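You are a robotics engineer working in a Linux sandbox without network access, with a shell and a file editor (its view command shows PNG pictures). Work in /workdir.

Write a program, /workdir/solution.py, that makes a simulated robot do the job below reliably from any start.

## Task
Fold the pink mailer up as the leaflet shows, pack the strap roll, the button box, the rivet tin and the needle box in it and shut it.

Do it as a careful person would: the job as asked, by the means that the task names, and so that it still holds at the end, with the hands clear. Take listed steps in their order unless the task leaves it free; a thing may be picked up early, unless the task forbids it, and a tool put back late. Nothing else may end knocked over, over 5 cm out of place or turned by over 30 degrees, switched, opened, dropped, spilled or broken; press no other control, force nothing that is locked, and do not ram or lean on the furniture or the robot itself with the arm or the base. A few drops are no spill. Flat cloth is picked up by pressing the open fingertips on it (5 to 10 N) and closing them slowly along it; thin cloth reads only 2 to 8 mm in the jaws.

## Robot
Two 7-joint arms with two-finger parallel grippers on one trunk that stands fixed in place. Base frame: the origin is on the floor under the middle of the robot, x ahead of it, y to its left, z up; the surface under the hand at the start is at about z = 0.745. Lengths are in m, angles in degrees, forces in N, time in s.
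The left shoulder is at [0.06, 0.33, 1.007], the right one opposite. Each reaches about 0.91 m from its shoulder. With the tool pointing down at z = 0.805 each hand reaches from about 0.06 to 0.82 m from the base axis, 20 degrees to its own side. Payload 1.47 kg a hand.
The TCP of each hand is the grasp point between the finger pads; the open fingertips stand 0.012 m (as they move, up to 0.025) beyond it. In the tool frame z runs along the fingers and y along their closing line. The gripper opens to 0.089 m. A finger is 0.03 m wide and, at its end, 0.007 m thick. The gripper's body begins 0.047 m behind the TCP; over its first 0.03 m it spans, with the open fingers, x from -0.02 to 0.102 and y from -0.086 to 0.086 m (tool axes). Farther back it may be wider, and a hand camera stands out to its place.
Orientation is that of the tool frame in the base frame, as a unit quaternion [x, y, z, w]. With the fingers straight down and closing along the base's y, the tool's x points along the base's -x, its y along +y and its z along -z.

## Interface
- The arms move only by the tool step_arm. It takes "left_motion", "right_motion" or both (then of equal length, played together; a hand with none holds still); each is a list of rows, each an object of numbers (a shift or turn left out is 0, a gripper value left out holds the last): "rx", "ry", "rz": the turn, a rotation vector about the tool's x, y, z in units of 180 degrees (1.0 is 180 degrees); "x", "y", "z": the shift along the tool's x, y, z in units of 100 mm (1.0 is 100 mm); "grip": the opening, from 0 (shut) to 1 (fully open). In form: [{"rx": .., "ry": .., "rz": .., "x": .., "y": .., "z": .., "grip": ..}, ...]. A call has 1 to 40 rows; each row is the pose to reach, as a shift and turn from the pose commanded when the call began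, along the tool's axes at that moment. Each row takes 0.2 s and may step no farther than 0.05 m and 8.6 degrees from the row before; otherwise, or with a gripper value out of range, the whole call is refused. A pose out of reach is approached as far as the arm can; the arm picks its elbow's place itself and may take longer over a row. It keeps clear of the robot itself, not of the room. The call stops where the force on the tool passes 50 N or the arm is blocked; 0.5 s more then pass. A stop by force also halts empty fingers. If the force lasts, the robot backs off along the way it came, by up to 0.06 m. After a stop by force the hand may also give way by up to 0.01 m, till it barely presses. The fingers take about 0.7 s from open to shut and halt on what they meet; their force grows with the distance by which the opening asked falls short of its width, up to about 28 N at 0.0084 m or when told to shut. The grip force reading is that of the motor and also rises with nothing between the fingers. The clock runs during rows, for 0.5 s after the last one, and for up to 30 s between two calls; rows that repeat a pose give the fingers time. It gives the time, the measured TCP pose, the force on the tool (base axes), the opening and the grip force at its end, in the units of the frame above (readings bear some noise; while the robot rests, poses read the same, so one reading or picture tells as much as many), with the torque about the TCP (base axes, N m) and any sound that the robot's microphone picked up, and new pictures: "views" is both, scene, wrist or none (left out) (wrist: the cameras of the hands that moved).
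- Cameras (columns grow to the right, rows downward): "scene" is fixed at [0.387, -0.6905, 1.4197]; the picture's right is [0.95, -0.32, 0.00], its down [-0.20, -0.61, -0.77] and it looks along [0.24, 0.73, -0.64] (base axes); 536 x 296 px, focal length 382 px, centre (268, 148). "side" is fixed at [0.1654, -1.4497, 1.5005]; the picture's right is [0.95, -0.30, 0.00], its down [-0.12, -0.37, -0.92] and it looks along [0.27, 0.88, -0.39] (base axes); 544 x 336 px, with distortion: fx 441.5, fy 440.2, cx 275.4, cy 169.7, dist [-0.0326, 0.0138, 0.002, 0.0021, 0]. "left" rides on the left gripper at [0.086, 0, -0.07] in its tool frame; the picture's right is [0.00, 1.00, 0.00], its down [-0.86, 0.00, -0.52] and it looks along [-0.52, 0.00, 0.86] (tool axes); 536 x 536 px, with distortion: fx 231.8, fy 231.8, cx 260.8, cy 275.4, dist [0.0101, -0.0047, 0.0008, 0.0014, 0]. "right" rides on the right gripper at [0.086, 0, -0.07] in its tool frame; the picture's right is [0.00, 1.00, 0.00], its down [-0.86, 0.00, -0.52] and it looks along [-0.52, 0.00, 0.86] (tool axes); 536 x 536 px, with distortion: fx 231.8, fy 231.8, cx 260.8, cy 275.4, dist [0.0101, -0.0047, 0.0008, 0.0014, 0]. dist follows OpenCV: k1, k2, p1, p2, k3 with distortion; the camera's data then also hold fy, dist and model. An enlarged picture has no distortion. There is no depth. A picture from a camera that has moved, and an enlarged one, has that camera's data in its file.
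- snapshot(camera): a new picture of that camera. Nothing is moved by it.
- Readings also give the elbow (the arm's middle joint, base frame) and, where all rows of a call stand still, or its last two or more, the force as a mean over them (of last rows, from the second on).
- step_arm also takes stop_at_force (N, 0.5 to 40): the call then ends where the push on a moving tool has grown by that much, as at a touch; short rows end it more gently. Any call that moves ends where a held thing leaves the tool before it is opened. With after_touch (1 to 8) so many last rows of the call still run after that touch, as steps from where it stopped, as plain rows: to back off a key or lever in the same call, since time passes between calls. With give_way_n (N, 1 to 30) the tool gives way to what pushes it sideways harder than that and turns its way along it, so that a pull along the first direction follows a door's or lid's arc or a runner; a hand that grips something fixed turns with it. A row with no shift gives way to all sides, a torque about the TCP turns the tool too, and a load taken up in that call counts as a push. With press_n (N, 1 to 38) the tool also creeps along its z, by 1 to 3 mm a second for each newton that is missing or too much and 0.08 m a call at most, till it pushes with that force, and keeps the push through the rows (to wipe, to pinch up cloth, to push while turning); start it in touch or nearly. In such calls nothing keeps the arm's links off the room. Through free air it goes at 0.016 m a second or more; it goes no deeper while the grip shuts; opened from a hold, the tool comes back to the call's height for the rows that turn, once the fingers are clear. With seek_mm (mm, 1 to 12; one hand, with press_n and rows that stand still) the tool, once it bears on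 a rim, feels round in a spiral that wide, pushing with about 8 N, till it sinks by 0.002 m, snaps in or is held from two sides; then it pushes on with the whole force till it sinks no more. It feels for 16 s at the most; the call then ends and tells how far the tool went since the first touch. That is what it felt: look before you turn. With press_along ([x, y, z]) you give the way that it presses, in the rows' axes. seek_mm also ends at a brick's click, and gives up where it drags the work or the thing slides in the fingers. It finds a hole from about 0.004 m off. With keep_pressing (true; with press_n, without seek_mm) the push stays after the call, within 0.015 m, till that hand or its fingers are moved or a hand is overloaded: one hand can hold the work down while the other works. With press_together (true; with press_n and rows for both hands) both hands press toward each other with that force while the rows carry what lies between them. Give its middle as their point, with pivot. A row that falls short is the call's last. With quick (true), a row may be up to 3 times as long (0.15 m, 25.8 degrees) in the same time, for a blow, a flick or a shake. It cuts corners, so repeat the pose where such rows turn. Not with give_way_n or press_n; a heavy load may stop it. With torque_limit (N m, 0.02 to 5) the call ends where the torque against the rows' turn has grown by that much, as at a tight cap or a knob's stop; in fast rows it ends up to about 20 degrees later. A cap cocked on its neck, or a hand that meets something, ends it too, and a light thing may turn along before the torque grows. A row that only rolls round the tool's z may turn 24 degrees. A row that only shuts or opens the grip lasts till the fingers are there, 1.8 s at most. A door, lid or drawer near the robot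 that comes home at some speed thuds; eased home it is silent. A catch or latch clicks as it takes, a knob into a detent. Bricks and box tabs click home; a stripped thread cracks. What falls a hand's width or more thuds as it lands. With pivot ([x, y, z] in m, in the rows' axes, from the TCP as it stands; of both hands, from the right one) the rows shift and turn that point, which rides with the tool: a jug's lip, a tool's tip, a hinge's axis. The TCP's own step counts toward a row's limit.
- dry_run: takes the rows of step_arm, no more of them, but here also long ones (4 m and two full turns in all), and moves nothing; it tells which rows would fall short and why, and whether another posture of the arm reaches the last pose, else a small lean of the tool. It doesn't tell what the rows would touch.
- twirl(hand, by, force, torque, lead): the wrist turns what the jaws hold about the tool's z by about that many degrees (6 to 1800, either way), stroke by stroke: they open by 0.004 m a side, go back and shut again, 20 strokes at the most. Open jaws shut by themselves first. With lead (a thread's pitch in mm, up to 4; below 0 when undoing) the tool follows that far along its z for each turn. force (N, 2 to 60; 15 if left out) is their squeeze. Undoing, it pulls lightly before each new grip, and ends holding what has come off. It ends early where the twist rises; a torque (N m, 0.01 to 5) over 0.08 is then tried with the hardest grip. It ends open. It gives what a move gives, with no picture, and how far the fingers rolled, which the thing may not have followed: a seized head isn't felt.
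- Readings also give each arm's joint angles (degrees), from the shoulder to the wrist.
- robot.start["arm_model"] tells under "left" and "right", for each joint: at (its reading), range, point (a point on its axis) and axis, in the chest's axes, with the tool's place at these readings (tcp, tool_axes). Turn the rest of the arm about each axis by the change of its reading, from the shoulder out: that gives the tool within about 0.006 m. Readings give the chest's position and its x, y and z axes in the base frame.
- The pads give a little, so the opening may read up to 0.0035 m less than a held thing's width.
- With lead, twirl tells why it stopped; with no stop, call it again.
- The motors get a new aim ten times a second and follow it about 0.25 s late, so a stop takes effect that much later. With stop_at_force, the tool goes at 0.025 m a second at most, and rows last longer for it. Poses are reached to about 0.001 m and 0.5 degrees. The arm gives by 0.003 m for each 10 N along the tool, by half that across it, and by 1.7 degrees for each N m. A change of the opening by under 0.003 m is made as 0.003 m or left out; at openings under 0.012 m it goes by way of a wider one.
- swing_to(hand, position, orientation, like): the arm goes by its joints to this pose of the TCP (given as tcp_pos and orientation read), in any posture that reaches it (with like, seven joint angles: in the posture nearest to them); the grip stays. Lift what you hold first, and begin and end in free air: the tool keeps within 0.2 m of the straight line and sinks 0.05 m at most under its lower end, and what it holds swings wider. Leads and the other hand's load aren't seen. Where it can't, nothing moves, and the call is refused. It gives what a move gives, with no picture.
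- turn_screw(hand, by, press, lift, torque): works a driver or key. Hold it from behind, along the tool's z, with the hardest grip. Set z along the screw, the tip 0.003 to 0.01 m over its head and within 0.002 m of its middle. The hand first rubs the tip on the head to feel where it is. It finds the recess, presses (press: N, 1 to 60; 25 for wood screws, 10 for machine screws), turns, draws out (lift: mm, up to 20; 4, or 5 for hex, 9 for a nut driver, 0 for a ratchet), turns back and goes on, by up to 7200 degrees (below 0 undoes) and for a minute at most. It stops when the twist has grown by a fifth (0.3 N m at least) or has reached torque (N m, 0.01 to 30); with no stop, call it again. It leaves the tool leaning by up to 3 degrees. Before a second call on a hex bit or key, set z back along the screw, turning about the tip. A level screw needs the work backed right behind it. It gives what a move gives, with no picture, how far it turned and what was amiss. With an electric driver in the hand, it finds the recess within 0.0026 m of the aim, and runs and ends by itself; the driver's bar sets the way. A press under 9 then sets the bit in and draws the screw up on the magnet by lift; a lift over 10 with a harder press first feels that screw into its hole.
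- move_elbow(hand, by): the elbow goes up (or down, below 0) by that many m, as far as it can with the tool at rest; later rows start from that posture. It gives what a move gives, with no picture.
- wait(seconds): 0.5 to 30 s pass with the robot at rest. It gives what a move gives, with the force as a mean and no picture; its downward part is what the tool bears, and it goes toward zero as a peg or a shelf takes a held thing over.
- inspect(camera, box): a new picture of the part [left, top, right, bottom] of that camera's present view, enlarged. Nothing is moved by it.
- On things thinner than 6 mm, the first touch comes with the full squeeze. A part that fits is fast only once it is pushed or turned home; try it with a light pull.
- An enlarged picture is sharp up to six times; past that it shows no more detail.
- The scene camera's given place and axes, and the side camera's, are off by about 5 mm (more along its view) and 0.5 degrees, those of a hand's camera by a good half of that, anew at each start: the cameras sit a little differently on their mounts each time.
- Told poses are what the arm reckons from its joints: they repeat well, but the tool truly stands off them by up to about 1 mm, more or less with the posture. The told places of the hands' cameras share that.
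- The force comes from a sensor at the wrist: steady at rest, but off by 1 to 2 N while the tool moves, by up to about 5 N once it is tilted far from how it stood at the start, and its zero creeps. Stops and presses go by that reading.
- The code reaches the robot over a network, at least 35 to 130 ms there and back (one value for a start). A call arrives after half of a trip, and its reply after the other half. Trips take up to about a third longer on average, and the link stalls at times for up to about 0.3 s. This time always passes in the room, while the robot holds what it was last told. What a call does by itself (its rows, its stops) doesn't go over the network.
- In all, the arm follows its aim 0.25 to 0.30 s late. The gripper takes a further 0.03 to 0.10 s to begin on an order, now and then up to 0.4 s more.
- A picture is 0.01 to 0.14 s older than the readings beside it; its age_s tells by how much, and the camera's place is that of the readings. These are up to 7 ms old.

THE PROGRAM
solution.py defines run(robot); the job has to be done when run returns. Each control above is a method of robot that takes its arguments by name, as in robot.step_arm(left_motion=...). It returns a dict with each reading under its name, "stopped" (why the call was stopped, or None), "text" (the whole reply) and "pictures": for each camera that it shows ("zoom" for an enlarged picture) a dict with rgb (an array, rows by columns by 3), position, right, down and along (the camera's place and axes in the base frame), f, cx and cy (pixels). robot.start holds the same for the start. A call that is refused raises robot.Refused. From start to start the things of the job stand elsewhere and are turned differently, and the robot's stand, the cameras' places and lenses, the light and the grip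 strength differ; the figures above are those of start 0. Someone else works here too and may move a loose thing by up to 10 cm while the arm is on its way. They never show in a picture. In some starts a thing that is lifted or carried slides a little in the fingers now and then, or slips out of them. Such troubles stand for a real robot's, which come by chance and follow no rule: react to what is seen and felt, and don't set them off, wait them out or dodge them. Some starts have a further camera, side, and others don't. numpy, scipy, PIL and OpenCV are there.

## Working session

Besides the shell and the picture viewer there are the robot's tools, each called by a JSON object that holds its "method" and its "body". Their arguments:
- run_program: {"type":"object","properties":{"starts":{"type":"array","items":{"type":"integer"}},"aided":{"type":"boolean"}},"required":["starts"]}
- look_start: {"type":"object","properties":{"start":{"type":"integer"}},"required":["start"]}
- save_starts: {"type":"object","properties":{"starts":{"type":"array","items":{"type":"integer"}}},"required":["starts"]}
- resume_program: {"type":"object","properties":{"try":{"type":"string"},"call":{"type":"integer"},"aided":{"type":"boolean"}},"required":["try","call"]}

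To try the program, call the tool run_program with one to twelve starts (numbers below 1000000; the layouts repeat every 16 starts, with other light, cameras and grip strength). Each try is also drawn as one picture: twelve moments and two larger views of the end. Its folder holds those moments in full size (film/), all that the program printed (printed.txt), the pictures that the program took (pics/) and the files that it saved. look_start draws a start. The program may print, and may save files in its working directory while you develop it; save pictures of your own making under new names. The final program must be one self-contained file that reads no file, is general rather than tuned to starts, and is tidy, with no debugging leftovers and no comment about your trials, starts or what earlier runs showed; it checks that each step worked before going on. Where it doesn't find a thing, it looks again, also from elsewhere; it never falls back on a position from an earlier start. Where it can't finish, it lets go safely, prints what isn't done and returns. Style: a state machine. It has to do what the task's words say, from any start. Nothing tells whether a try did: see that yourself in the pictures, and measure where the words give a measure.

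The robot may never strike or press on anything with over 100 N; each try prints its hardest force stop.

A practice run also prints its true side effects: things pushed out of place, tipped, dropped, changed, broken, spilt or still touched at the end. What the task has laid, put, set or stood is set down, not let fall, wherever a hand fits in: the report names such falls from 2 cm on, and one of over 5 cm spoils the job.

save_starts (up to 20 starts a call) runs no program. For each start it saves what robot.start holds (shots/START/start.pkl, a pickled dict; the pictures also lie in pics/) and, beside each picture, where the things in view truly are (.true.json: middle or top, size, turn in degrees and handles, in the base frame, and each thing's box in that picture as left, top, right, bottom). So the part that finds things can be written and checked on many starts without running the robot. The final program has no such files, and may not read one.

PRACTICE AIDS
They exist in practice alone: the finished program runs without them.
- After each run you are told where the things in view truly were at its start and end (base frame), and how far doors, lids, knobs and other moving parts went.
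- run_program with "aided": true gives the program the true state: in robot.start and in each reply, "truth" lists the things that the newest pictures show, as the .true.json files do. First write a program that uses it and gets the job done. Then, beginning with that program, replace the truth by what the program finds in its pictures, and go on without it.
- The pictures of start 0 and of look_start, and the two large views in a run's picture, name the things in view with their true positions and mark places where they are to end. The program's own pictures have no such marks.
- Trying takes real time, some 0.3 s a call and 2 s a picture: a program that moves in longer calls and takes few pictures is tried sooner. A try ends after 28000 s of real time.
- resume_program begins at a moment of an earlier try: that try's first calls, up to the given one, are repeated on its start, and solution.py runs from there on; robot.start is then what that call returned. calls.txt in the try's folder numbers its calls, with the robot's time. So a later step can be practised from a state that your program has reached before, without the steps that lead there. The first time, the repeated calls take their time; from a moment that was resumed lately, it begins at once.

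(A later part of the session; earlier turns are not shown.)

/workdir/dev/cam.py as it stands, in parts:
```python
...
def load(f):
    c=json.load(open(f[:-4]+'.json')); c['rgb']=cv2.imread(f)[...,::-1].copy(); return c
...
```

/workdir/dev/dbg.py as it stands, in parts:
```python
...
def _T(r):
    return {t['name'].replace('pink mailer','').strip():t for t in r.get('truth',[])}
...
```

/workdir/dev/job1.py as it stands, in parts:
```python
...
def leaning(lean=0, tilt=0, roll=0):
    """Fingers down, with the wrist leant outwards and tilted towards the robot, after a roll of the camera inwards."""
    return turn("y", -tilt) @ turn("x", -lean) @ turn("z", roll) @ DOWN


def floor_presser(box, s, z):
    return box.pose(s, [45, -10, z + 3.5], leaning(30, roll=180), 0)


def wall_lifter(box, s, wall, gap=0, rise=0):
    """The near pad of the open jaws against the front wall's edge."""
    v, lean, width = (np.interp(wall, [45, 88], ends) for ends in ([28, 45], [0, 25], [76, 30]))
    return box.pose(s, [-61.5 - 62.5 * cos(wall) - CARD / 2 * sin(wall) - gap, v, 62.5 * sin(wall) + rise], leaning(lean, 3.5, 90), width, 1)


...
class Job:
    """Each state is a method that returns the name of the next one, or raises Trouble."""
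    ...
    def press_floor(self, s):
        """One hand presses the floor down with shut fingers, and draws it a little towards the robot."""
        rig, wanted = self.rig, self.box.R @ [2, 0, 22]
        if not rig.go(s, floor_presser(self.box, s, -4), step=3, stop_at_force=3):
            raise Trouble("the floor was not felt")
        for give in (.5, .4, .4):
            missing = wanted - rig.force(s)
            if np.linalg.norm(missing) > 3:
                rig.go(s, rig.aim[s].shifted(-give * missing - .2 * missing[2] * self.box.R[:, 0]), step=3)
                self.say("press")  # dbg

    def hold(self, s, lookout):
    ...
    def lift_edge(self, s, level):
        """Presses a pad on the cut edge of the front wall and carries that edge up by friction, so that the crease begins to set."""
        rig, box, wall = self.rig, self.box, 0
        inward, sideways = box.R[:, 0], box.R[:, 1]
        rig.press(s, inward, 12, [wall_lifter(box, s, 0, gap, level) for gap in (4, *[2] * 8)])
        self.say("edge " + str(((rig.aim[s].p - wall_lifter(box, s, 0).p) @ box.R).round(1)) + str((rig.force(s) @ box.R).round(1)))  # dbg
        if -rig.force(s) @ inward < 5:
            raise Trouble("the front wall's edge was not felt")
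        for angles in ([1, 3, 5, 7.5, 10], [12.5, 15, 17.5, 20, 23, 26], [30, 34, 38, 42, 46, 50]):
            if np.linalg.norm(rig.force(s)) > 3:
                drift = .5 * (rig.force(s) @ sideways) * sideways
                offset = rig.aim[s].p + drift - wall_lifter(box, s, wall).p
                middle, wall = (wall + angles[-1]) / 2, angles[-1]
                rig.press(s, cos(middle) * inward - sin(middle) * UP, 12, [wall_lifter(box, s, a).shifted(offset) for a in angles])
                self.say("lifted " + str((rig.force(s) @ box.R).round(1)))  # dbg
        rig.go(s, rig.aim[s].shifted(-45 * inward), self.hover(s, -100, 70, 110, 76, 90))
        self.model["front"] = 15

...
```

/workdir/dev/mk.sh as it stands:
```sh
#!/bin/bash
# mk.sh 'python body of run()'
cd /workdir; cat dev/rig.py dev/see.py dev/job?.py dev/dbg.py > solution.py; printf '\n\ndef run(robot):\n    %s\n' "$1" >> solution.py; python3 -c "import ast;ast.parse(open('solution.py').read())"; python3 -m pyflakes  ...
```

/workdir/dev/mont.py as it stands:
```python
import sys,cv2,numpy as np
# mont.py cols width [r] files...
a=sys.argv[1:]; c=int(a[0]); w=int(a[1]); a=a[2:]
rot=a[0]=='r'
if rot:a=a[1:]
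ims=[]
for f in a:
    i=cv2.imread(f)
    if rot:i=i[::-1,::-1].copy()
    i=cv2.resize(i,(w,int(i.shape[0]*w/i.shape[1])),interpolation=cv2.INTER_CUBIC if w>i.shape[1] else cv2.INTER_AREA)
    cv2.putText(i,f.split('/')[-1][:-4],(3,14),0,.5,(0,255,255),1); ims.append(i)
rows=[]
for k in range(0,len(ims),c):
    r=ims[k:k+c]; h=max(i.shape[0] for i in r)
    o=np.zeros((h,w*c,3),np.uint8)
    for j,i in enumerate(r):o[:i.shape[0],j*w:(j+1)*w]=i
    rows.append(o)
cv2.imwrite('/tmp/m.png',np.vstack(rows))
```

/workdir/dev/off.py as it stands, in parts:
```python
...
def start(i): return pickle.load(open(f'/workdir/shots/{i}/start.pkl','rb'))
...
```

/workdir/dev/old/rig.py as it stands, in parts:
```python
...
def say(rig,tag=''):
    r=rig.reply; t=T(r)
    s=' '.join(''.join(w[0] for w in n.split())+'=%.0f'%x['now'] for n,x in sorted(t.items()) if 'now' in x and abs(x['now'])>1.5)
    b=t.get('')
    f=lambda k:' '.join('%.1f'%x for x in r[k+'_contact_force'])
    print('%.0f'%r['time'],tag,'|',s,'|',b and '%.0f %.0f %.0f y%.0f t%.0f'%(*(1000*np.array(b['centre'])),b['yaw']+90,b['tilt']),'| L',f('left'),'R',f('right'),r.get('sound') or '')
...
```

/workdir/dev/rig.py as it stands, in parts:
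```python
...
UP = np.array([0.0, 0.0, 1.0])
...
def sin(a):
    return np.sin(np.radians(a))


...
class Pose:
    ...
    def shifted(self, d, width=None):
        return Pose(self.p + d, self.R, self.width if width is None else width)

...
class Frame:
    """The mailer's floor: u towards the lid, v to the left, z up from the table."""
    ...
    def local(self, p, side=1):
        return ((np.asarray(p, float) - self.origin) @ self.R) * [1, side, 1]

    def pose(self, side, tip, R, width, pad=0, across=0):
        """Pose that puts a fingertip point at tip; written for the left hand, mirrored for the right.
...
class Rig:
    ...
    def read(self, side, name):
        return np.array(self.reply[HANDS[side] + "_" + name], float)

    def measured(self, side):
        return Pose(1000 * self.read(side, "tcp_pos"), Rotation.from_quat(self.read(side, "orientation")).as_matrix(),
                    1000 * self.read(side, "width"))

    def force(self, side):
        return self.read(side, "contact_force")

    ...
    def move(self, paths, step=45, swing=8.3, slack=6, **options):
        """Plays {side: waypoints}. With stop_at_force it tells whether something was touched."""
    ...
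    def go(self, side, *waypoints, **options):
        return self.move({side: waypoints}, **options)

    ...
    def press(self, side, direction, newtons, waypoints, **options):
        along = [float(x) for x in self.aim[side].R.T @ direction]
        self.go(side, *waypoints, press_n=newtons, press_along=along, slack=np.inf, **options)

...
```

```bash
cd /workdir; ls runs; cat runs/033/printed.txt; cat runs/033/calls.txt | cut -c1-200 | tail -30; ls runs/033 runs/033/pics
```

```text
002_start0
003_start0
004_start0
005_start0
006_start0
007_start0
008_start0
009_start0
010_start0
011_start0
012_start0
013_start0
014_start0
015_start0
016_start0
017_start0
018_start0
019_start0
020_start0
021_start1
021_start3
021_start6
021_start9
022_start10
022_start3
022_start6
023_start10
024_start10
025_start10
025_start3
026_start10
027_start10
027_start3
028_start3
029_start3
030_start3
031_start3
032_start3
033_start3cat: runs/033/printed.txt: No such file or directory
cat: runs/033/calls.txt: No such file or directory
ls: cannot access 'runs/033': No such file or directory
ls: cannot access 'runs/033/pics': No such file or directory
```

View /workdir/start0/pics/000_scene.png

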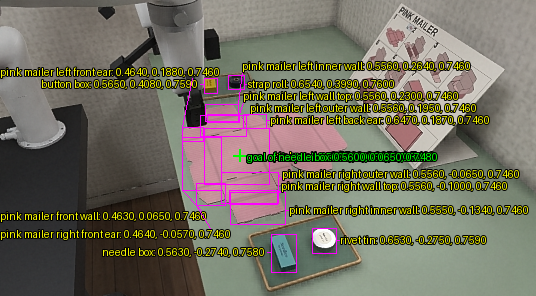

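```bash
cd /workdir; cat runs/033_start3/printed.txt | cut -c1-260; cat runs/033_start3/calls.txt | cut -c1-200 | tail -30; ls runs/033_start3 runs/033_start3/pics; echo; cat runs/032_start3/printed.txt | cut -c1-220
```

```text
== survey 0.0
2 SEEN 451.9 -64.6 y32.1  mis 0.01 |  | 449 -65 746 y33 t0 | L 0.0 0.0 0.0 R 0.7 -0.3 -0.3 
2 SEEN 451.1 -65.4 y32.5  mis 0.00 |  | 449 -65 746 y33 t0 | L 0.0 0.0 0.0 R 0.7 -0.3 -0.3 
   goal [440.         -80.40957192 745.        ] 300.0
== front_wall 1.6
9 SEEN 450.5 -65.6 y32.5 f=3 mis 0.00 |  | 449 -65 746 y33 t0 | L -0.1 -0.2 0.1 R 0.2 0.0 -0.1 
15 press |  | 449 -65 746 y33 t0 | L -0.1 0.1 0.0 R 2.3 1.4 15.0 
16 press |  | 449 -65 746 y33 t0 | L 0.0 0.1 0.1 R 2.2 1.1 20.8 
   SHORT stopped in row 9 (right hand): the force on the tool passed its limit at 50 N (the readings are from after the stop); the commanded pose is now the measured one [array([ 53.,  26.,   2., 118.,  -6.,  36.,   2.]), array([ 160.,  -41., -133.,  115.,    
TROUBLE a hand ran into something
19  |  | 454 -62 746 y32 t0 | L -0.1 0.0 0.0 R 0.0 -0.5 1.9 
1 1.6 s step_arm
2 1.7 s snapshot
3 1.7 s snapshot
4 8.7 s step_arm
5 8.8 s snapshot
6 10.5 s step_arm
7 12.0 s step_arm
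8 13.7 s step_arm
9 15.1 s step_arm
10 16.0 s step_arm
11 18.6 s step_arm
12 18.7 s snapshot
13 18.7 s snapshot
14 18.8 s snapshot
runs/033_start3:
calls.txt
film
film.png
fit01_left.jpg
fit01_right.jpg
fit02_left.jpg
fit02_right.jpg
fit03_left.jpg
pics
printed.txt
solution.py
state_front_wall.txt
state_survey.txt

runs/033_start3/pics:
000_left.json
000_left.png
000_right.json
000_right.png
000_scene.json
000_scene.png
000_side.json
000_side.png
002_left.json
002_left.png
003_right.json
003_right.png
006_left.json
006_left.png
014_left.json
014_left.png
015_right.json
015_right.png
016_scene.json
016_scene.png

== survey 0.0
2 SEEN 451.9 -64.6 y32.1  mis 0.01 |  | 449 -65 746 y33 t0 | L 0.0 0.0 0.0 R 0.7 -0.3 -0.3 
2 SEEN 451.1 -65.4 y32.5  mis 0.00 |  | 449 -65 746 y33 t0 | L 0.0 0.0 0.0 R 0.7 -0.3 -0.3 
   goal [440.         -80.40957192 745.        ] 300.0
== front_wall 1.6
9 SEEN 450.7 -65.5 y32.5 f=1 mis 0.00 |  | 449 -65 746 y33 t0 | L 0.0 0.0 0.0 R 0.3 0.1 0.3 
15 press |  | 449 -65 746 y33 t0 | L 0.1 -0.1 0.2 R 1.8 1.0 15.7 
16 press |  | 449 -65 746 y33 t0 | L 0.2 -0.2 0.1 R 1.9 0.7 20.9 
18 edge [1.9 0.7 0.6][-11.6   0.9   0.2] |  | 450 -64 746 y32 t0 | L -10.3 -5.5 0.2 R 2.9 2.1 20.1 
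20 lifted [-11.6   0.4  -0.8] | f=10 | 450 -64 746 y32 t0 | L -10.0 -5.9 -0.8 R 3.8 2.5 19.6 
22 lifted [-11.6   0.8   0.8] | f=26 | 451 -64 746 y32 t0 | L -10.2 -5.6 0.8 R 4.1 2.8 19.5 
24 lifted [-9.8  0.4  6.5] | f=53 | 451 -64 746 y32 t0 | L -8.5 -4.9 6.5 R 4.1 2.9 19.4 
25 SEEN 450.9 -64.7 y31.9 f=25 mis 0.00 | f=22 | 451 -64 746 y32 t0 | L 0.1 -0.1 0.1 R 3.9 2.3 19.9 
29 88 | f=84 | 451 -64 746 y32 t0 | L -1.2 -3.5 0.6 R 3.8 2.7 19.7 
31 pinch 2.7 | f=88 | 450 -64 746 y32 t0 | L 0.2 -1.1 2.7 R 3.7 2.6 20.0 
33 SEEN 454.8 -64.7 y31.9 f=96 mis 0.00 | f=92 | 451 -64 747 y32 t0 | L -0.8 1.3 7.4 R 0.3 -0.1 0.1 
== place 33.3
35 SEEN 455.1 -65.4 y31.6 f=90 mis 0.00 | f=91 | 451 -64 747 y32 t0 | L -0.3 0.3 3.3 R 0.1 -0.1 -0.4 
40 over [-15.9  54.2  53.  103.5   2.6  60.9 -51.1] | f=132 | 438 -80 746 y0 t0 | L -0.2 1.2 6.4 R 0.3 -0.3 0.0 
== back_wall 45.9
47 SEEN 443.4 -82.7 y-0.4 f=90 mis 0.00 | f=92 | 439 -81 747 y0 t0 | L 1.0 -0.3 1.6 R 0.0 -0.6 0.4 
50 hoisted | f=55 Z b=12 rbe=12 ri=18 | 439 -80 765 y0 t4 | L 0.9 0.6 -0.8 R 1.4 0.1 -0.1 
53 fork | f=92 rbe=46 | 441 -80 747 y0 t0 | L -0.9 3.2 7.8 R 0.4 -0.4 -0.7 
55 pinch 3.3 | f=92 rbe=49 | 441 -80 747 y0 t0 | L 0.4 2.2 6.6 R -0.4 0.4 4.1 
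58 60 [ 110.8  -49.4 -115.   129.4    7.9   36.9  -69.7] | f=92 rbe=21 | 440 -81 746 y0 t0 | L 1.4 1.2 4.7 R -0.6 0.2 6.6 
   SHORT stopped in row 5 (left hand): the arm was blocked (forearm on something outside); the commanded pose is now the measured one
TROUBLE a hand ran into something
62  | b=58 rbe=22 | 440 -80 747 y0 t0 | L 0.0 0.2 0.3 R -0.5 0.7 2.1 
```

```bash
cd /workdir; ls runs/033_start3/film; python3 dev/mont.py 3 500 runs/033_start3/pics/014_left.png runs/033_start3/pics/015_right.png runs/033_start3/pics/016_scene.png; grep -h SHORT runs/0*/printed.txt | cut -c1-420 | tail -12; cat dev/kin.py
```

```text
00_0s.png
01_0s.png
02_9s.png
03_9s.png
04_9s.png
05_15s.png
06_15s.png
07_19s.png
08_19s.png
09_19s.png
10_19s.png
11_19s.png
SHORT None ['right hand out of reach, approached as far as the arm can: row 16 (row 16: the arm is stretched; short by 0.007 m and 7.0 degrees)']
SHORT None ['right hand out of reach, approached as far as the arm can: row 1 (row 1: the arm is stretched; short by 0.004 m and 3.0 degrees)']
SHORT None ['left hand out of reach, approached as far as the arm can: row 6 (row 6: the arm is stretched; short by 0.006 m and 10.0 degrees)']
SHORT None ['left hand out of reach, approached as far as the arm can: row 1 (row 1: the arm is stretched; short by 0.004 m and 5.0 degrees)']
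SHORT None ['left hand out of reach, approached as far as the arm can: row 1 (row 1: the arm is stretched; short by 0.008 m and 4.0 degrees)']
   SHORT right hand out of reach, approached as far as the arm can: row 8 (row 8: the arm would meet the robot's body; short by 0.021 m and 0.0 degrees)
   SHORT stopped in row 5 (left hand): the arm was blocked (forearm on something outside); the commanded pose is now the measured one
   SHORT stopped in row 10 (left hand): the arm was blocked (forearm on something outside); the commanded pose is now the measured one
   SHORT stopped in row 2 (right hand): the force on the tool passed its limit at 50 N (the readings are from after the stop); the commanded pose is now the measured one
   SHORT stopped in row 7 (right hand): the force on the tool passed its limit at 50 N (the readings are from after the stop); the commanded pose is now the measured one
   SHORT stopped in row 5 (left hand): the arm was blocked (forearm on something outside); the commanded pose is now the measured one
   SHORT stopped in row 9 (right hand): the force on the tool passed its limit at 50 N (the readings are from after the stop); the commanded pose is now the measured one [array([ 53.,  26.,   2., 118.,  -6.,  36.,   2.]), array([ 160.,  -41., -133.,  115.,    2.,   40.,  -14.])] [array([-0.1,  0. ,  0. ]), array([ 0. , -0.5,  1.9])]
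import numpy as np,pickle
from scipy.spatial.transform import Rotation as Rot
M=pickle.load(open('/workdir/shots/0/start.pkl','rb'))['arm_model']
CH=np.array([0,0,1.007])
def rod(a,t):
    K=np.array([[0,-a[2],a[1]],[a[2],0,-a[0]],[-a[1],a[0],0]]); return np.eye(3)+np.sin(t)*K+(1-np.cos(t))*K@K
class Kin:
    def __init__(s,h):
        m=M[h]; s.q0=np.radians(m['at']); s.P=np.array(m['point'])+CH; s.A=np.array(m['axis']); s.A/=np.linalg.norm(s.A,axis=1)[:,None]
        s.t=np.array(m['tcp'])+CH; s.R=Rot.from_matrix(np.array(m['tool_axes']).T).as_matrix(); s.lim=np.radians(m['range'])
    def fk(s,q):
        R=np.eye(3);t=np.zeros(3);P=[];A=[]
        for i in range(7):
            p=R@s.P[i]+t;a=R@s.A[i];P.append(p);A.append(a)
            r=rod(a,q[i]-s.q0[i]);R=r@R;t=r@(t-p)+p
        return R@s.t+t,R@s.R,np.array(P),np.array(A)
    def ik(s,p,R,q,n=60,up=.02):
        q=q.copy()
        for k in range(n):
            t,r,P,A=s.fk(q)
            e=np.r_[p-t,.25*Rot.from_matrix(R@r.T).as_rotvec()]
            J=np.vstack([np.cross(A,t-P).T,.25*A.T])
            if np.linalg.norm(e)<2e-4 and k>2:break
            Ji=J.T@np.linalg.inv(J@J.T+1e-4*np.eye(6))
            g=np.zeros(7);g[:3]=np.cross(A[:3],P[3]-P[:3])[:,2]*up*10
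            g+=np.clip(s.lim[:,0]+.25-q,0,1)*.3-np.clip(q-s.lim[:,1]+.25,0,1)*.3
            dq=Ji@e+(np.eye(7)-Ji@J)@g*(k<n-10)
            q=np.clip(q+dq*min(1,.2/max(1e-9,abs(dq).max())),s.lim[:,0]+.03,s.lim[:,1]-.03)
        return q,np.linalg.norm(e)
    def caps(s,q):
        t,R,P,A=s.fk(q)
        return [(P[1],P[2],.06),(P[2],P[3],.06),(P[3],P[4]-A[4]*np.sign(A[4]@(P[4]-P[3]))*.25,.055),(P[4]-A[4]*np.sign(A[4]@(P[4]-P[3]))*.25,P[4],.048),(P[4],t-R[:,2]*.24,.05),(t-R[:,2]*.24,t-R[:,2]*.13,.045),
          (t+R@[0,.022,-.08],t+R@[0,.022,-.13],.037),(t+R@[0,-.022,-.08],t+R@[0,-.022,-.13],.037),(t+R@[0,0,-.04],t+R@[0,0,.01],.018),(t+R@[.09,0,-.079],t+R@[.04,0,-.115],.018)]
def segd(a,b,c,d):
    t=np.linspace(0,1,9)[:,None]
    return np.linalg.norm((a+(b-a)*t)[:,None]-(c+(d-c)*t)[None],axis=2).min()
K={h:Kin(h) for h in('left','right')}
def gap(ql,qr):
    return min((segd(a,b,c,d)-r-s,i,j) for i,(a,b,r) in enumerate(K['left'].caps(ql)) for j,(c,d,s) in enumerate(K['right'].caps(qr)))
def orient(z,x):
    z=np.array(z,float);z/=np.linalg.norm(z);x=np.array(x,float);x-=z*(x@z);x/=np.linalg.norm(x);return np.column_stack([x,np.cross(z,x),z])
```

View /tmp/m.png

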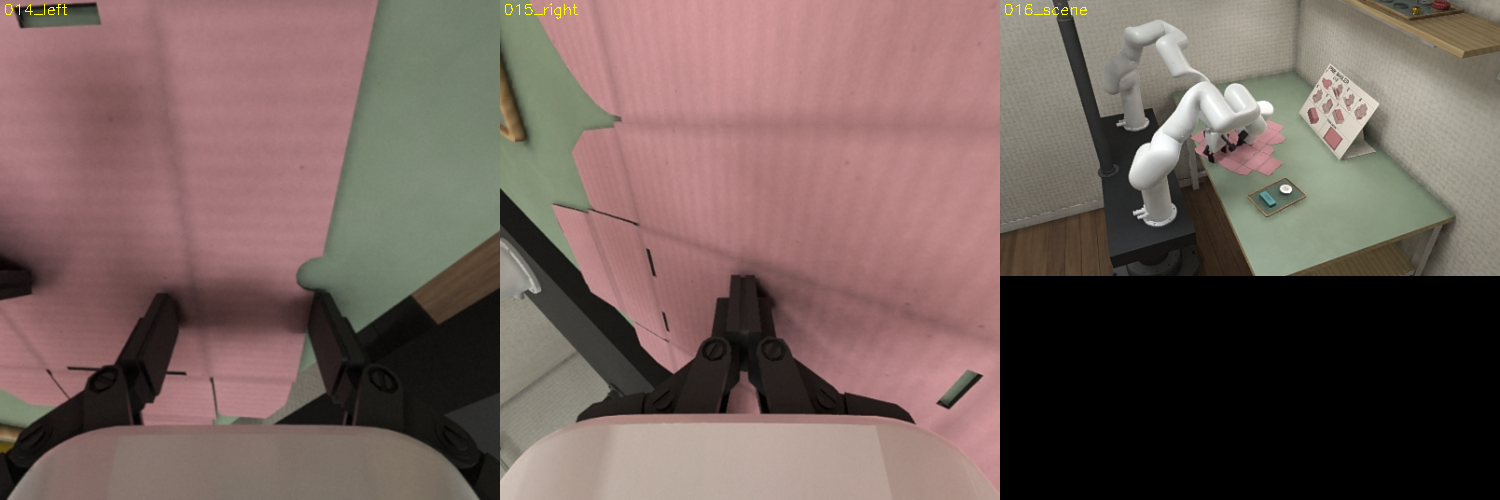

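```bash
cd /workdir; cat dev/exp1.py; cat runs/033_start3/state_front_wall.txt; echo; for r in 024_start10 029_start3; do tail -4 runs/$r/printed.txt | cut -c1-250; done; python3 - <<'E'
import pickle
M=pickle.load(open('shots/0/start.pkl','rb'))['arm_model']
print(M['left']['range'],M['right']['range'])
E
```

```text
def exp(robot):
    job=Job(robot); rig=job.rig; s=1
    box=Frame(450.3,-65.8,32.7); inward=box.R[:,0]
    def rep(t): print(t,'holder',box.local(rig.measured(-1).p).round(1),(rig.force(-1)@box.R).round(1),'worker',box.local(rig.measured(1).p).round(1),(rig.force(1)@box.R).round(1),box.local(1000*np.array(_T(rig.reply)['']['centre'])).round(1) if '' in _T(rig.reply) else '')
    rep('start'); rig.wait(1); rep('wait')
    rig.go(s, wall_lifter(box, s, 0, 6, 50), wall_lifter(box, s, 0, 6, 6)); rep('down')
    rig.go(s, wall_lifter(box, s, 0, 6, -3), step=2, stop_at_force=2); rep('touch')
    rig.go(s, rig.aim[s].shifted(.2*UP+6*inward)); rep('6')
    for k in range(6):
        rig.go(s, rig.aim[s].shifted(2*inward)); rep('+2')
{'model': {'x': 451.08, 'y': -65.41, 'yaw': 32.53, 'left pitch': 0.06, 'left pan': -0.44, 'left roll': 0.23, 'left right': 0.88, 'left down': -2.24, 'left along': -2.38, 'left bleed': -0.11, 'right pitch': -0.56, 'right pan': -0.29, 'right roll': 0.05, 'right right': 1.54, 'right down': 0.28, 'right along': -0.03, 'right bleed': -0.39}, 'tables': {'left': [-0.092, -0.165, 4.978], 'right': [-0.086, -0.16, 5.192]}, 'loose': [], 'holder': None, 'held': None, 'worker': -1}
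           ~~~~~~~~~^^^^^^^^^^^^^^^^^^^^^^^^^^^^^^
  File "solution.py", line 151, in move
    raise Trouble("a hand ran into something")
<run_path>.Trouble: a hand ran into something
13 SEEN 450.9 -64.9 y32.8 f=4 mis 0.00 |  | 450 -65 746 y33 t0 | L -0.2 0.1 0.1 R -5.7 -6.3 21.8 
   SHORT stopped in row 7 (right hand): the force on the tool passed its limit at 50 N (the readings are from after the stop); the commanded pose is now the measured one
TROUBLE a hand ran into something
18  |  | 455 -62 746 y32 t0 | L 0.0 -0.3 0.0 R -0.1 -0.1 2.5 
[[-175.0, 175.0], [-116.0, 118.0], [-175.0, 175.0], [-3.0, 181.0], [-175.0, 175.0], [-95.0, 178.0], [-175.0, 175.0]] [[-175.0, 175.0], [-116.0, 118.0], [-175.0, 175.0], [-3.0, 181.0], [-175.0, 175.0], [-95.0, 178.0], [-175.0, 175.0]]
```

```bash
cd /workdir; cat > dev/exp1.py <<'E'
def exp(robot):
    job=Job(robot); rig=job.rig; s=1
    rig.aim[1].width=76; rig.aim[-1].width=0
    box=Frame(450.5,-65.6,32.5); inward=box.R[:,0]
    def rep(t): print(t,'holder',box.local(rig.measured(-1).p).round(1),(rig.force(-1)@box.R).round(1),rig.read(-1,'joint angles').round(1),'worker',box.local(rig.measured(1).p).round(1),(rig.force(1)@box.R).round(1),box.local(1000*np.array(_T(rig.reply)['']['centre'])).round(1) if '' in _T(rig.reply) else '')
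    rep('start'); level=rig.aim[s].p[2]-wall_lifter(box,s,0).p[2]
    try:
        rig.press(s, inward, 12, [wall_lifter(box, s, 0, gap, level) for gap in (4, *[2] * 8)]); rep('press')
        for k in range(3):
            rig.press(s, inward, 12, [rig.aim[s]]*4); rep('more')
    except Trouble as e: print(e); rep('trouble')
E
cat dev/rig.py dev/see.py dev/job1.py dev/dbg.py dev/exp1.py > solution.py; printf '\ndef run(robot):\n    exp(robot)\n' >> solution.py
```

```text
(no output)
```

{"method": "resume_program", "body": {"try": "033_start3", "call": 10, "aided": true}}

```text
start 3: the program ran to its end; ended at 23 s after 4 calls; force stops 0; side effects: order box is still touched; order box front is still touched; picture: runs/034_start3/film.png
truly, at the start (base frame, m): pink mailer middle [0.449, -0.065, 0.746], turned -57.0 degrees; strap roll middle [0.55, 0.288, 0.76], turned -72.0 degrees; pink mailer inside top [0.453, -0.063, 0.748], turned -57.0 degrees; button box middle [0.463, 0.264, 0.759], turned -77.0 degrees; rivet tin middle [0.552, -0.401, 0.759], turned -74.0 degrees; needle box middle [0.464, -0.421, 0.758], turned -80.0 degrees; pink mailer left back ear middle [0.461, 0.088, 0.746], turned to 0.0 degrees (shut 90.0, open 0.0); pink mailer left inner wall middle [0.342, 0.103, 0.746], turned to 0.0 degrees (shut 90.0, open 0.0); pink mailer left wall top middle [0.361, 0.074, 0.746], turned to 0.0 degrees (shut 90.0, open 0.0); pink mailer left lid wing middle [0.546, 0.128, 0.746], turned to 0.0 degrees (shut 90.0, open 0.0); pink mailer left outer wall middle [0.38, 0.045, 0.746], turned to 0.0 degrees (shut 90.0, open 0.0); trim tray middle [0.507, 0.276, 0.75], turned -74.0 degrees; pink mailer back wall middle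 [0.528, -0.015, 0.746], turned to -0.0 degrees (shut 90.0, open 0.0); pink mailer lid middle [0.605, 0.034, 0.746], turned to -0.0 degrees (shut 90.0, open 0.0); pink mailer left front ear middle [0.306, -0.011, 0.746], turned to -0.0 degrees (shut 90.0, open 0.0); pink mailer right front ear middle [0.438, -0.217, 0.746], turned to -0.0 degrees (shut 90.0, open 0.0)
truly, at the end (base frame, m): pink mailer middle [0.451, -0.064, 0.746], turned -58.0 degrees; strap roll middle [0.55, 0.288, 0.76], turned -72.0 degrees; pink mailer inside top [0.454, -0.062, 0.748], turned -58.0 degrees; button box middle [0.463, 0.264, 0.759], turned -77.0 degrees; rivet tin middle [0.552, -0.401, 0.759], turned -74.0 degrees; needle box middle [0.464, -0.421, 0.758], turned -80.0 degrees; pink mailer front wall middle [0.372, -0.113, 0.747], turned to 0.3 degrees (shut 90.0, open 0.0); pink mailer back wall middle [0.53, -0.014, 0.746], turned to 0.0 degrees (shut 90.0, open 0.0); pink mailer left front ear middle [0.308, -0.009, 0.747], turned to 0.0 degrees (shut 90.0, open 0.0); pink mailer right back ear middle [0.594, -0.119, 0.746], turned to 0.0 degrees (shut 90.0, open 0.0); pink mailer left outer wall middle [0.382, 0.046, 0.747], turned to 0.0 degrees (shut 90.0, open 0.0); pink mailer right outer wall middle [0.52, -0.174, 0.747], turned to 0.1 degrees (shut 90.0, open 0.0); pink mailer left back ear middle [0.463, 0.088, 0.747], turned to 0.1 degrees (shut 90.0, open 0.0); pink mailer lid middle [0.607, 0.034, 0.747], turned to -0.0 degrees (shut 90.0, open 0.0); pink mailer right front ear middle [0.438, -0.216, 0.747], turned to -0.0 degrees (shut 90.0, open 0.0); pink mailer left wall top middle [0.363, 0.075, 0.747], turned to -0.0 degrees (shut 90.0, open 0.0)
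truly, parts that move: pink mailer left back ear turns from 90 (shut) to 0 (open) degrees: 0 at the start, 0 to 0.1 on the way, 0.1 at the end; pink mailer left inner wall turns from 90 (shut) to 0 (open) degrees: 0 at the start, 0 to 0 on the way, 0 at the end; pink mailer left wall top turns from 90 (shut) to 0 (open) degrees: 0 at the start, 0 to 0 on the way, -0 at the end; pink mailer left lid wing turns from 90 (shut) to 0 (open) degrees: 0 at the start, 0 to 0 on the way, 0 at the end; pink mailer left outer wall turns from 90 (shut) to 0 (open) degrees: 0 at the start, 0 to 0 on the way, 0 at the end; pink mailer back wall turns from 90 (shut) to 0 (open) degrees: -0 at the start, -0 to -0 on the way, 0 at the end; pink mailer lid turns from 90 (shut) to 0 (open) degrees: -0 at the start, -0 to -0 on the way, -0 at the end; pink mailer left front ear turns from 90 (shut) to 0 (open) degrees: -0 at the start, -0 to -0 on the way, 0 at the end
start holder [44.4 -2.8 24.7] [ 2.4 -0.3 20.8] [ 160.5  -41.  -133.6  115.4    1.7   39.8  -13.6] worker [-95.9  28.1  20.1] [0.1 0.1 0.1] [-0.9  1.3  1. ]
press holder [44.9 -2.8 24.7] [ 3.5  0.4 19.7] [ 160.5  -41.1 -133.6  115.4    1.7   39.7  -13.5] worker [-84.7  28.7  19.5] [-11.5   0.8   0.5] [0.4 1.6 1. ]
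more holder [45.4 -2.8 24.7] [ 4.3  0.3 19.6] [ 160.5  -41.1 -133.6  115.3    1.7   39.6  -13.5] worker [-84.3  28.8  19.6] [-11.    1.4   0.6] [1.3 1.1 1. ]
more holder [45.4 -2.8 24.7] [ 4.5  0.1 19.3] [ 160.5  -41.1 -133.6  115.3    1.7   39.6  -13.6] worker [-84.2  28.8  19.6] [-11.6   2.4   0. ] [1.3 1.1 1. ]
more holder [45.5 -2.9 24.7] [ 4.7  0.2 19.3] [ 160.5  -41.1 -133.6  115.3    1.7   39.6  -13.6] worker [-84.2  28.7  19.4] [-11.9   2.5   0.1] [1.3 1.1 1. ]
```

```bash
cd /workdir; cat > dev/exp1.py <<'E'
def exp(robot):
    job=Job(robot); rig=job.rig; s=1
    rig.aim[1].width=76; rig.aim[-1].width=0
    def truebox():
        for c in ('scene','left'):
            t=_T(robot.snapshot(camera=c))
            if '' in t and 'lid' in t:
                b=t['']; return Frame(1000*b['centre'][0],1000*b['centre'][1],b['yaw']+90)
        b=t['']; return Frame(1000*b['centre'][0],1000*b['centre'][1],b['yaw']+90)
    for name,(u,v,lean,F) in dict(A=(45,-10,30,22),D=(42,0,0,22)).items():
        spikes=0
        for k in range(6):
            box=truebox(); inward=box.R[:,0]
            P=lambda z: box.pose(-s,[u,v,z+7*sin(lean)],leaning(lean,roll=180),0)
            try:
                rig.move({s:[wall_lifter(box,s,0,8,r) for r in ((30,6) if k else (70,30,6))],-s:[P(z) for z in ((9,9) if k else (80,40,9))]})
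                rig.go(s, wall_lifter(box, s, 0, 8, -3), step=2, stop_at_force=2)
                level = rig.aim[s].p[2] - wall_lifter(box, s, 0).p[2] + .2
                rig.go(-s,P(-4),step=3,stop_at_force=3); z0=rig.measured(-s).p[2]-P(0).p[2]; f0=rig.force(-s)[2]
                wanted=box.R@[2,0,F]
                for give in (.5,.4,.4):
                    missing=wanted-rig.force(-s)
                    if np.linalg.norm(missing)>3: rig.go(-s, rig.aim[-s].shifted(-give*missing-.2*missing[2]*box.R[:,0]),step=3)
                z1=rig.measured(-s).p[2]-P(0).p[2]; f1=rig.force(-s)[2]
                rig.press(s, inward, 12, [wall_lifter(box, s, 0, gap, level) for gap in (4, *[2] * 12)])
                print(name,k,'z %.1f@%.0f -> %.1f@%.0f'%(z0,f0,z1,f1),(rig.force(-1)@box.R).round(1),(rig.force(1)@box.R).round(1),box.origin[:2].round(),round(box.yaw))
            except Trouble as e: print(name,k,e)
            rig.move({s:[rig.aim[s].shifted(-10*inward)]}); rig.go(-s,rig.aim[-s].shifted(12*UP))
E
cat dev/rig.py dev/see.py dev/job1.py dev/dbg.py dev/exp1.py > solution.py; printf '\ndef run(robot):\n    exp(robot)\n' >> solution.py
```

```text
(no output)
```

{"method": "resume_program", "body": {"try": "033_start3", "call": 5, "aided": true}}

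```text
start 3: the program ran to its end; ended at 145 s after 113 calls; force stops 3, the hardest at 50 N; side effects: order box is still touched; order box front is still touched; picture: runs/035_start3/film.png
truly, at the start (base frame, m): pink mailer middle [0.449, -0.065, 0.746], turned -57.0 degrees; strap roll middle [0.55, 0.288, 0.76], turned -72.0 degrees; pink mailer inside top [0.453, -0.063, 0.748], turned -57.0 degrees; button box middle [0.463, 0.264, 0.759], turned -77.0 degrees; rivet tin middle [0.552, -0.401, 0.759], turned -74.0 degrees; needle box middle [0.464, -0.421, 0.758], turned -80.0 degrees; pink mailer left back ear middle [0.461, 0.088, 0.746], turned to 0.0 degrees (shut 90.0, open 0.0); pink mailer left inner wall middle [0.342, 0.103, 0.746], turned to 0.0 degrees (shut 90.0, open 0.0); pink mailer left wall top middle [0.361, 0.074, 0.746], turned to 0.0 degrees (shut 90.0, open 0.0); pink mailer left lid wing middle [0.546, 0.128, 0.746], turned to 0.0 degrees (shut 90.0, open 0.0); pink mailer left outer wall middle [0.38, 0.045, 0.746], turned to 0.0 degrees (shut 90.0, open 0.0); trim tray middle [0.507, 0.276, 0.75], turned -74.0 degrees; pink mailer back wall middle [0.528, -0.015, 0.746], turned to -0.0 degrees (shut 90.0, open 0.0); pink mailer lid middle [0.605, 0.034, 0.746], turned to -0.0 degrees (shut 90.0, open 0.0); pink mailer left front ear middle [0.306, -0.011, 0.746], turned to -0.0 degrees (shut 90.0, open 0.0); pink mailer right front ear middle [0.438, -0.217, 0.746], turned to -0.0 degrees (shut 90.0, open 0.0)
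truly, at the end (base frame, m): pink mailer middle [0.475, -0.047, 0.746], turned -62.0 degrees; strap roll middle [0.55, 0.288, 0.76], turned -72.0 degrees; pink mailer inside top [0.479, -0.045, 0.748], turned -62.0 degrees; button box middle [0.463, 0.264, 0.759], turned -77.0 degrees; rivet tin middle [0.552, -0.401, 0.759], turned -74.0 degrees; needle box middle [0.464, -0.421, 0.758], turned -80.0 degrees; pink mailer front wall middle [0.393, -0.091, 0.747], turned to 0.6 degrees (shut 90.0, open 0.0); pink mailer back wall middle [0.557, -0.004, 0.747], turned to 0.0 degrees (shut 90.0, open 0.0); pink mailer left front ear middle [0.337, 0.018, 0.747], turned to -0.0 degrees (shut 90.0, open 0.0); pink mailer right outer wall middle [0.536, -0.162, 0.747], turned to 0.2 degrees (shut 90.0, open 0.0); pink mailer left outer wall middle [0.414, 0.067, 0.747], turned to 0.1 degrees (shut 90.0, open 0.0); pink mailer right back ear middle [0.613, -0.112, 0.747], turned to 0.0 degrees (shut 90.0, open 0.0); pink mailer left back ear middle [0.499, 0.104, 0.747], turned to 0.2 degrees (shut 90.0, open 0.0); pink mailer right front ear middle [0.451, -0.198, 0.747], turned to -0.0 degrees (shut 90.0, open 0.0); pink mailer lid middle [0.638, 0.039, 0.747], turned to -0.0 degrees (shut 90.0, open 0.0); pink mailer left wall top middle [0.398, 0.098, 0.747], turned to -0.0 degrees (shut 90.0, open 0.0)
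truly, parts that move: pink mailer left back ear turns from 90 (shut) to 0 (open) degrees: 0 at the start, 0 to 0.2 on the way, 0.2 at the end; pink mailer left inner wall turns from 90 (shut) to 0 (open) degrees: 0 at the start, 0 to 0 on the way, 0 at the end; pink mailer left wall top turns from 90 (shut) to 0 (open) degrees: 0 at the start, 0 to 0 on the way, -0 at the end; pink mailer left lid wing turns from 90 (shut) to 0 (open) degrees: 0 at the start, 0 to 0 on the way, 0 at the end; pink mailer left outer wall turns from 90 (shut) to 0 (open) degrees: 0 at the start, 0 to 0.2 on the way, 0.1 at the end; pink mailer back wall turns from 90 (shut) to 0 (open) degrees: -0 at the start, -0.1 to -0 on the way, 0 at the end; pink mailer lid turns from 90 (shut) to 0 (open) degrees: -0 at the start, -0 to -0 on the way, -0 at the end; pink mailer left front ear turns from 90 (shut) to 0 (open) degrees: -0 at the start, -0 to -0 on the way, -0 at the end
   SHORT stopped in row 6 (right hand): the force on the tool passed its limit at 50 N (the readings are from after the stop); the commanded pose is now the measured one [array([ 53.,  26.,   2., 118.,  -6.,  35.,   2.]), array([ 160.,  -41., -133.,  116.,    2.,   40.,  -14.])] [array([-0.2,  0.1,  0.1]), array([ 0.1, -0.7,  3.1])]
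A 0 a hand ran into something
A 1 z 2.7@1 -> -0.6@22 [ 3.8 -1.1 20.7] [-11.6   1.4  -0.4] [452. -63.] 32
   SHORT stopped in row 8 (right hand): the force on the tool passed its limit at 50 N (the readings are from after the stop); the commanded pose is now the measured one [array([ 52.,  26.,   3., 119.,  -7.,  35.,   1.]), array([ 159.,  -42., -132.,  115.,   -0.,   39.,  -12.])] [array([-0.1,  0.2,  0. ]), array([ 0.2, -1.5,  3.9])]
A 2 a hand ran into something
A 3 z 2.1@1 -> 0.2@21 [ 5.   0.  19.9] [-11.1   0.6  -0.1] [456. -60.] 31
A 4 z 2.0@1 -> 0.3@21 [ 2.6  0.2 22.8] [-11.4   0.3  -0.6] [457. -59.] 31
A 5 z 2.0@1 -> 0.3@21 [ 3.9  0.6 20.4] [-11.8   0.6   0.5] [459. -58.] 31
   SHORT stopped in row 8 (right hand): the force on the tool passed its limit at 50 N (the readings are from after the stop); the commanded pose is now the measured one [array([ 19.,  31.,  35., 118., -32.,  40.,  15.]), array([ 164.,  -43., -125.,  113.,  -48.,   49.,   35.])] [array([ 0. , -0.1, -0.1]), array([-0.2, -0.6,  0.7])]
D 0 a hand ran into something
D 1 z 3.3@1 -> 2.9@22 [ 3.5 -1.5 19.9] [-11.6   2.1  -0.1] [466. -54.] 29
D 2 z 3.2@0 -> 2.8@22 [ 4.3 -1.  20.8] [-11.8   0.6   0.2] [468. -53.] 29
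D 3 z 3.4@1 -> 3.0@20 [ 4.5 -1.6 18.6] [-12.    1.9  -0.3] [469. -52.] 29
D 4 z 3.5@1 -> 3.1@20 [ 5.  -1.5 18.6] [-12.3   2.   -0.4] [472. -50.] 29
D 5 z 3.4@0 -> 3.0@22 [ 3.1 -1.3 21.1] [-11.5   0.7   0. ] [474. -49.] 28
```

```bash
cd /workdir; cat runs/035_start3/printed.txt | cut -c1-330
```

```text
   SHORT stopped in row 6 (right hand): the force on the tool passed its limit at 50 N (the readings are from after the stop); the commanded pose is now the measured one [array([ 53.,  26.,   2., 118.,  -6.,  35.,   2.]), array([ 160.,  -41., -133.,  116.,    2.,   40.,  -14.])] [array([-0.2,  0.1,  0.1]), array([ 0.1, -0.7,  3.
A 0 a hand ran into something
A 1 z 2.7@1 -> -0.6@22 [ 3.8 -1.1 20.7] [-11.6   1.4  -0.4] [452. -63.] 32
   SHORT stopped in row 8 (right hand): the force on the tool passed its limit at 50 N (the readings are from after the stop); the commanded pose is now the measured one [array([ 52.,  26.,   3., 119.,  -7.,  35.,   1.]), array([ 159.,  -42., -132.,  115.,   -0.,   39.,  -12.])] [array([-0.1,  0.2,  0. ]), array([ 0.2, -1.5,  3.
A 2 a hand ran into something
A 3 z 2.1@1 -> 0.2@21 [ 5.   0.  19.9] [-11.1   0.6  -0.1] [456. -60.] 31
A 4 z 2.0@1 -> 0.3@21 [ 2.6  0.2 22.8] [-11.4   0.3  -0.6] [457. -59.] 31
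A 5 z 2.0@1 -> 0.3@21 [ 3.9  0.6 20.4] [-11.8   0.6   0.5] [459. -58.] 31
   SHORT stopped in row 8 (right hand): the force on the tool passed its limit at 50 N (the readings are from after the stop); the commanded pose is now the measured one [array([ 19.,  31.,  35., 118., -32.,  40.,  15.]), array([ 164.,  -43., -125.,  113.,  -48.,   49.,   35.])] [array([ 0. , -0.1, -0.1]), array([-0.2, -0.6,  0.
D 0 a hand ran into something
D 1 z 3.3@1 -> 2.9@22 [ 3.5 -1.5 19.9] [-11.6   2.1  -0.1] [466. -54.] 29
D 2 z 3.2@0 -> 2.8@22 [ 4.3 -1.  20.8] [-11.8   0.6   0.2] [468. -53.] 29
D 3 z 3.4@1 -> 3.0@20 [ 4.5 -1.6 18.6] [-12.    1.9  -0.3] [469. -52.] 29
D 4 z 3.5@1 -> 3.1@20 [ 5.  -1.5 18.6] [-12.3   2.   -0.4] [472. -50.] 29
D 5 z 3.4@0 -> 3.0@22 [ 3.1 -1.3 21.1] [-11.5   0.7   0. ] [474. -49.] 28
```

```bash
cd /workdir; python3 - <<'E'
s=open('dev/exp1.py').read()
s=s.replace("dict(A=(45,-10,30,22),D=(42,0,0,22))","dict(E=(42,-5,8,27))").replace("range(6)","range(12)").replace("wanted=box.R@[2,0,F]","wanted=box.R@[5.5,0,F]").replace("(.5,.4,.4)","(.5,.4,.4,.4)").replace("norm(missing)>3","norm(missing)>1.5")
s=s.replace("f1=rig.force(-s)[2]","f1=rig.force(-s)[2]; print((rig.force(-1)@box.R).round(1),end=' ')").replace("inward, 12,","inward, 11.5,")
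open('dev/exp1.py','w').write(s)
E
cat dev/rig.py dev/see.py dev/job1.py dev/dbg.py dev/exp1.py > solution.py; printf '\ndef run(robot):\n    exp(robot)\n' >> solution.py
```

```text
(no output)
```

{"method": "resume_program", "body": {"try": "033_start3", "call": 5, "aided": true}}

```text
start 3: the program ran to its end; ended at 165 s after 125 calls; force stops 0; side effects: order box is still touched; order box front is still touched; picture: runs/036_start3/film.png
truly, at the start (base frame, m): pink mailer middle [0.449, -0.065, 0.746], turned -57.0 degrees; strap roll middle [0.55, 0.288, 0.76], turned -72.0 degrees; pink mailer inside top [0.453, -0.063, 0.748], turned -57.0 degrees; button box middle [0.463, 0.264, 0.759], turned -77.0 degrees; rivet tin middle [0.552, -0.401, 0.759], turned -74.0 degrees; needle box middle [0.464, -0.421, 0.758], turned -80.0 degrees; pink mailer left back ear middle [0.461, 0.088, 0.746], turned to 0.0 degrees (shut 90.0, open 0.0); pink mailer left inner wall middle [0.342, 0.103, 0.746], turned to 0.0 degrees (shut 90.0, open 0.0); pink mailer left wall top middle [0.361, 0.074, 0.746], turned to 0.0 degrees (shut 90.0, open 0.0); pink mailer left lid wing middle [0.546, 0.128, 0.746], turned to 0.0 degrees (shut 90.0, open 0.0); pink mailer left outer wall middle [0.38, 0.045, 0.746], turned to 0.0 degrees (shut 90.0, open 0.0); trim tray middle [0.507, 0.276, 0.75], turned -74.0 degrees; pink mailer back wall middle [0.528, -0.015, 0.746], turned to -0.0 degrees (shut 90.0, open 0.0); pink mailer lid middle [0.605, 0.034, 0.746], turned to -0.0 degrees (shut 90.0, open 0.0); pink mailer left front ear middle [0.306, -0.011, 0.746], turned to -0.0 degrees (shut 90.0, open 0.0); pink mailer right front ear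 middle [0.438, -0.217, 0.746], turned to -0.0 degrees (shut 90.0, open 0.0)
truly, at the end (base frame, m): pink mailer middle [0.451, -0.061, 0.746], turned -60.0 degrees; strap roll middle [0.55, 0.288, 0.76], turned -72.0 degrees; pink mailer inside top [0.454, -0.059, 0.748], turned -60.0 degrees; button box middle [0.463, 0.264, 0.759], turned -77.0 degrees; rivet tin middle [0.552, -0.401, 0.759], turned -74.0 degrees; needle box middle [0.464, -0.421, 0.758], turned -80.0 degrees; pink mailer front wall middle [0.371, -0.108, 0.747], turned to 0.7 degrees (shut 90.0, open 0.0); pink mailer back wall middle [0.531, -0.014, 0.746], turned to 0.0 degrees (shut 90.0, open 0.0); pink mailer left front ear middle [0.31, -0.002, 0.747], turned to -0.0 degrees (shut 90.0, open 0.0); pink mailer left outer wall middle [0.385, 0.051, 0.747], turned to 0.1 degrees (shut 90.0, open 0.0); pink mailer left back ear middle [0.468, 0.091, 0.747], turned to 0.0 degrees (shut 90.0, open 0.0); pink mailer right back ear middle [0.592, -0.12, 0.747], turned to 0.0 degrees (shut 90.0, open 0.0); pink mailer right outer wall middle [0.516, -0.173, 0.747], turned to 0.0 degrees (shut 90.0, open 0.0); pink mailer lid middle [0.61, 0.032, 0.747], turned to 0.0 degrees (shut 90.0, open 0.0); pink mailer right front ear middle [0.433, -0.213, 0.747], turned to -0.0 degrees (shut 90.0, open 0.0); pink mailer left wall top middle [0.367, 0.081, 0.747], turned to -0.0 degrees (shut 90.0, open 0.0)
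truly, parts that move: pink mailer left back ear turns from 90 (shut) to 0 (open) degrees: 0 at the start, 0 to 0 on the way, 0 at the end; pink mailer left inner wall turns from 90 (shut) to 0 (open) degrees: 0 at the start, 0 to 0 on the way, 0 at the end; pink mailer left wall top turns from 90 (shut) to 0 (open) degrees: 0 at the start, 0 to 0 on the way, -0 at the end; pink mailer left lid wing turns from 90 (shut) to 0 (open) degrees: 0 at the start, 0 to 0 on the way, 0 at the end; pink mailer left outer wall turns from 90 (shut) to 0 (open) degrees: 0 at the start, 0 to 0.1 on the way, 0.1 at the end; pink mailer back wall turns from 90 (shut) to 0 (open) degrees: -0 at the start, -0.1 to 0.1 on the way, 0 at the end; pink mailer lid turns from 90 (shut) to 0 (open) degrees: -0 at the start, -0.1 to -0 on the way, 0 at the end; pink mailer left front ear turns from 90 (shut) to 0 (open) degrees: -0 at the start, -0 to -0 on the way, -0 at the end
[ 4.8 -0.9 27.8] E 0 z 2.9@1 -> 2.1@28 [ 5.4 -1.  27.5] [-12.1   0.7   0. ] [449. -65.] 33
[ 5.5  0.  27.2] E 1 z 2.9@1 -> 2.1@27 [ 6.1 -0.  26.8] [-11.4   0.8   0.2] [450. -65.] 33
[ 6.1 -1.2 27. ] E 2 z 3.0@1 -> 2.2@27 [ 6.4 -1.1 26.5] [-11.3  -0.    0. ] [450. -64.] 32
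[ 4.9 -1.2 27. ] E 3 z 2.9@1 -> 2.2@27 [ 5.2 -1.1 26.9] [-11.3   0.8  -0.2] [450. -64.] 32
[ 5.7  0.3 27.2] E 4 z 2.9@1 -> 2.4@27 [ 6.2  0.5 26.9] [-10.8   1.3   0.4] [450. -64.] 32
[ 6.4 -0.7 26.4] E 5 z 2.8@1 -> 2.0@26 [ 7.1 -0.8 26.1] [-11.9   0.5   0.2] [450. -63.] 32
[ 5.1 -0.6 27. ] E 6 z 3.0@0 -> 2.1@27 [ 5.8 -0.4 26.4] [-11.2   1.2   0.5] [451. -63.] 32
[ 5.6  0.4 26.8] E 7 z 2.9@1 -> 2.3@27 [ 6.   0.1 26.5] [-11.4   0.8   0.6] [451. -61.] 31
[ 5.4  0.1 26.6] E 8 z 2.9@0 -> 2.1@27 [ 6.1 -0.  26.3] [-11.8   0.6   0.2] [451. -61.] 31
[ 4.3 -0.7 27.4] E 9 z 2.8@0 -> 2.2@27 [ 6.8  0.5 26.2] [-11.    1.3   0.5] [451. -61.] 31
[ 5.5 -1.4 27.5] E 10 z 2.8@1 -> 2.1@28 [ 5.9 -1.2 27.2] [-12.    0.4  -0.3] [451. -61.] 31
[ 5.   0.3 27.4] E 11 z 2.9@1 -> 2.2@27 [ 5.6  0.2 27.4] [-11.7  -1.2  -0.4] [451. -61.] 31
```

```bash
cd /workdir; python3 - <<'E'
s=open('dev/job1.py').read()
s=s.replace("box.pose(s, [45, -10, z + 3.5], leaning(30, roll=180), 0)","box.pose(s, [42, -5, z + 1.4], leaning(12, roll=180), 0)")
s=s.replace("self.box.R @ [2, 0, 22]","self.box.R @ [5.5, 0, 27]").replace("for give in (.5, .4, .4):","for give in (.5, .4, .4, .4):").replace("np.linalg.norm(missing) > 3:","np.linalg.norm(missing) > 1.5:")
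s=s.replace('''                self.say("press")  # dbg\n''','')
s=s.replace("inward, 12,","inward, 11.5,").replace("sin(middle) * UP, 12,","sin(middle) * UP, 11.5,")
s=s.replace('''                self.say("lifted " + str((rig.force(s) @ box.R).round(1)))  # dbg\n''','')
s=s.replace('and draws it a little towards the robot."""','and draws it towards the robot so that a push from there won\'t shift it."""')
open('dev/job1.py','w').write(s)
E
dev/mk.sh "drive(robot,until='pack')"
```

```text
(no output)
```

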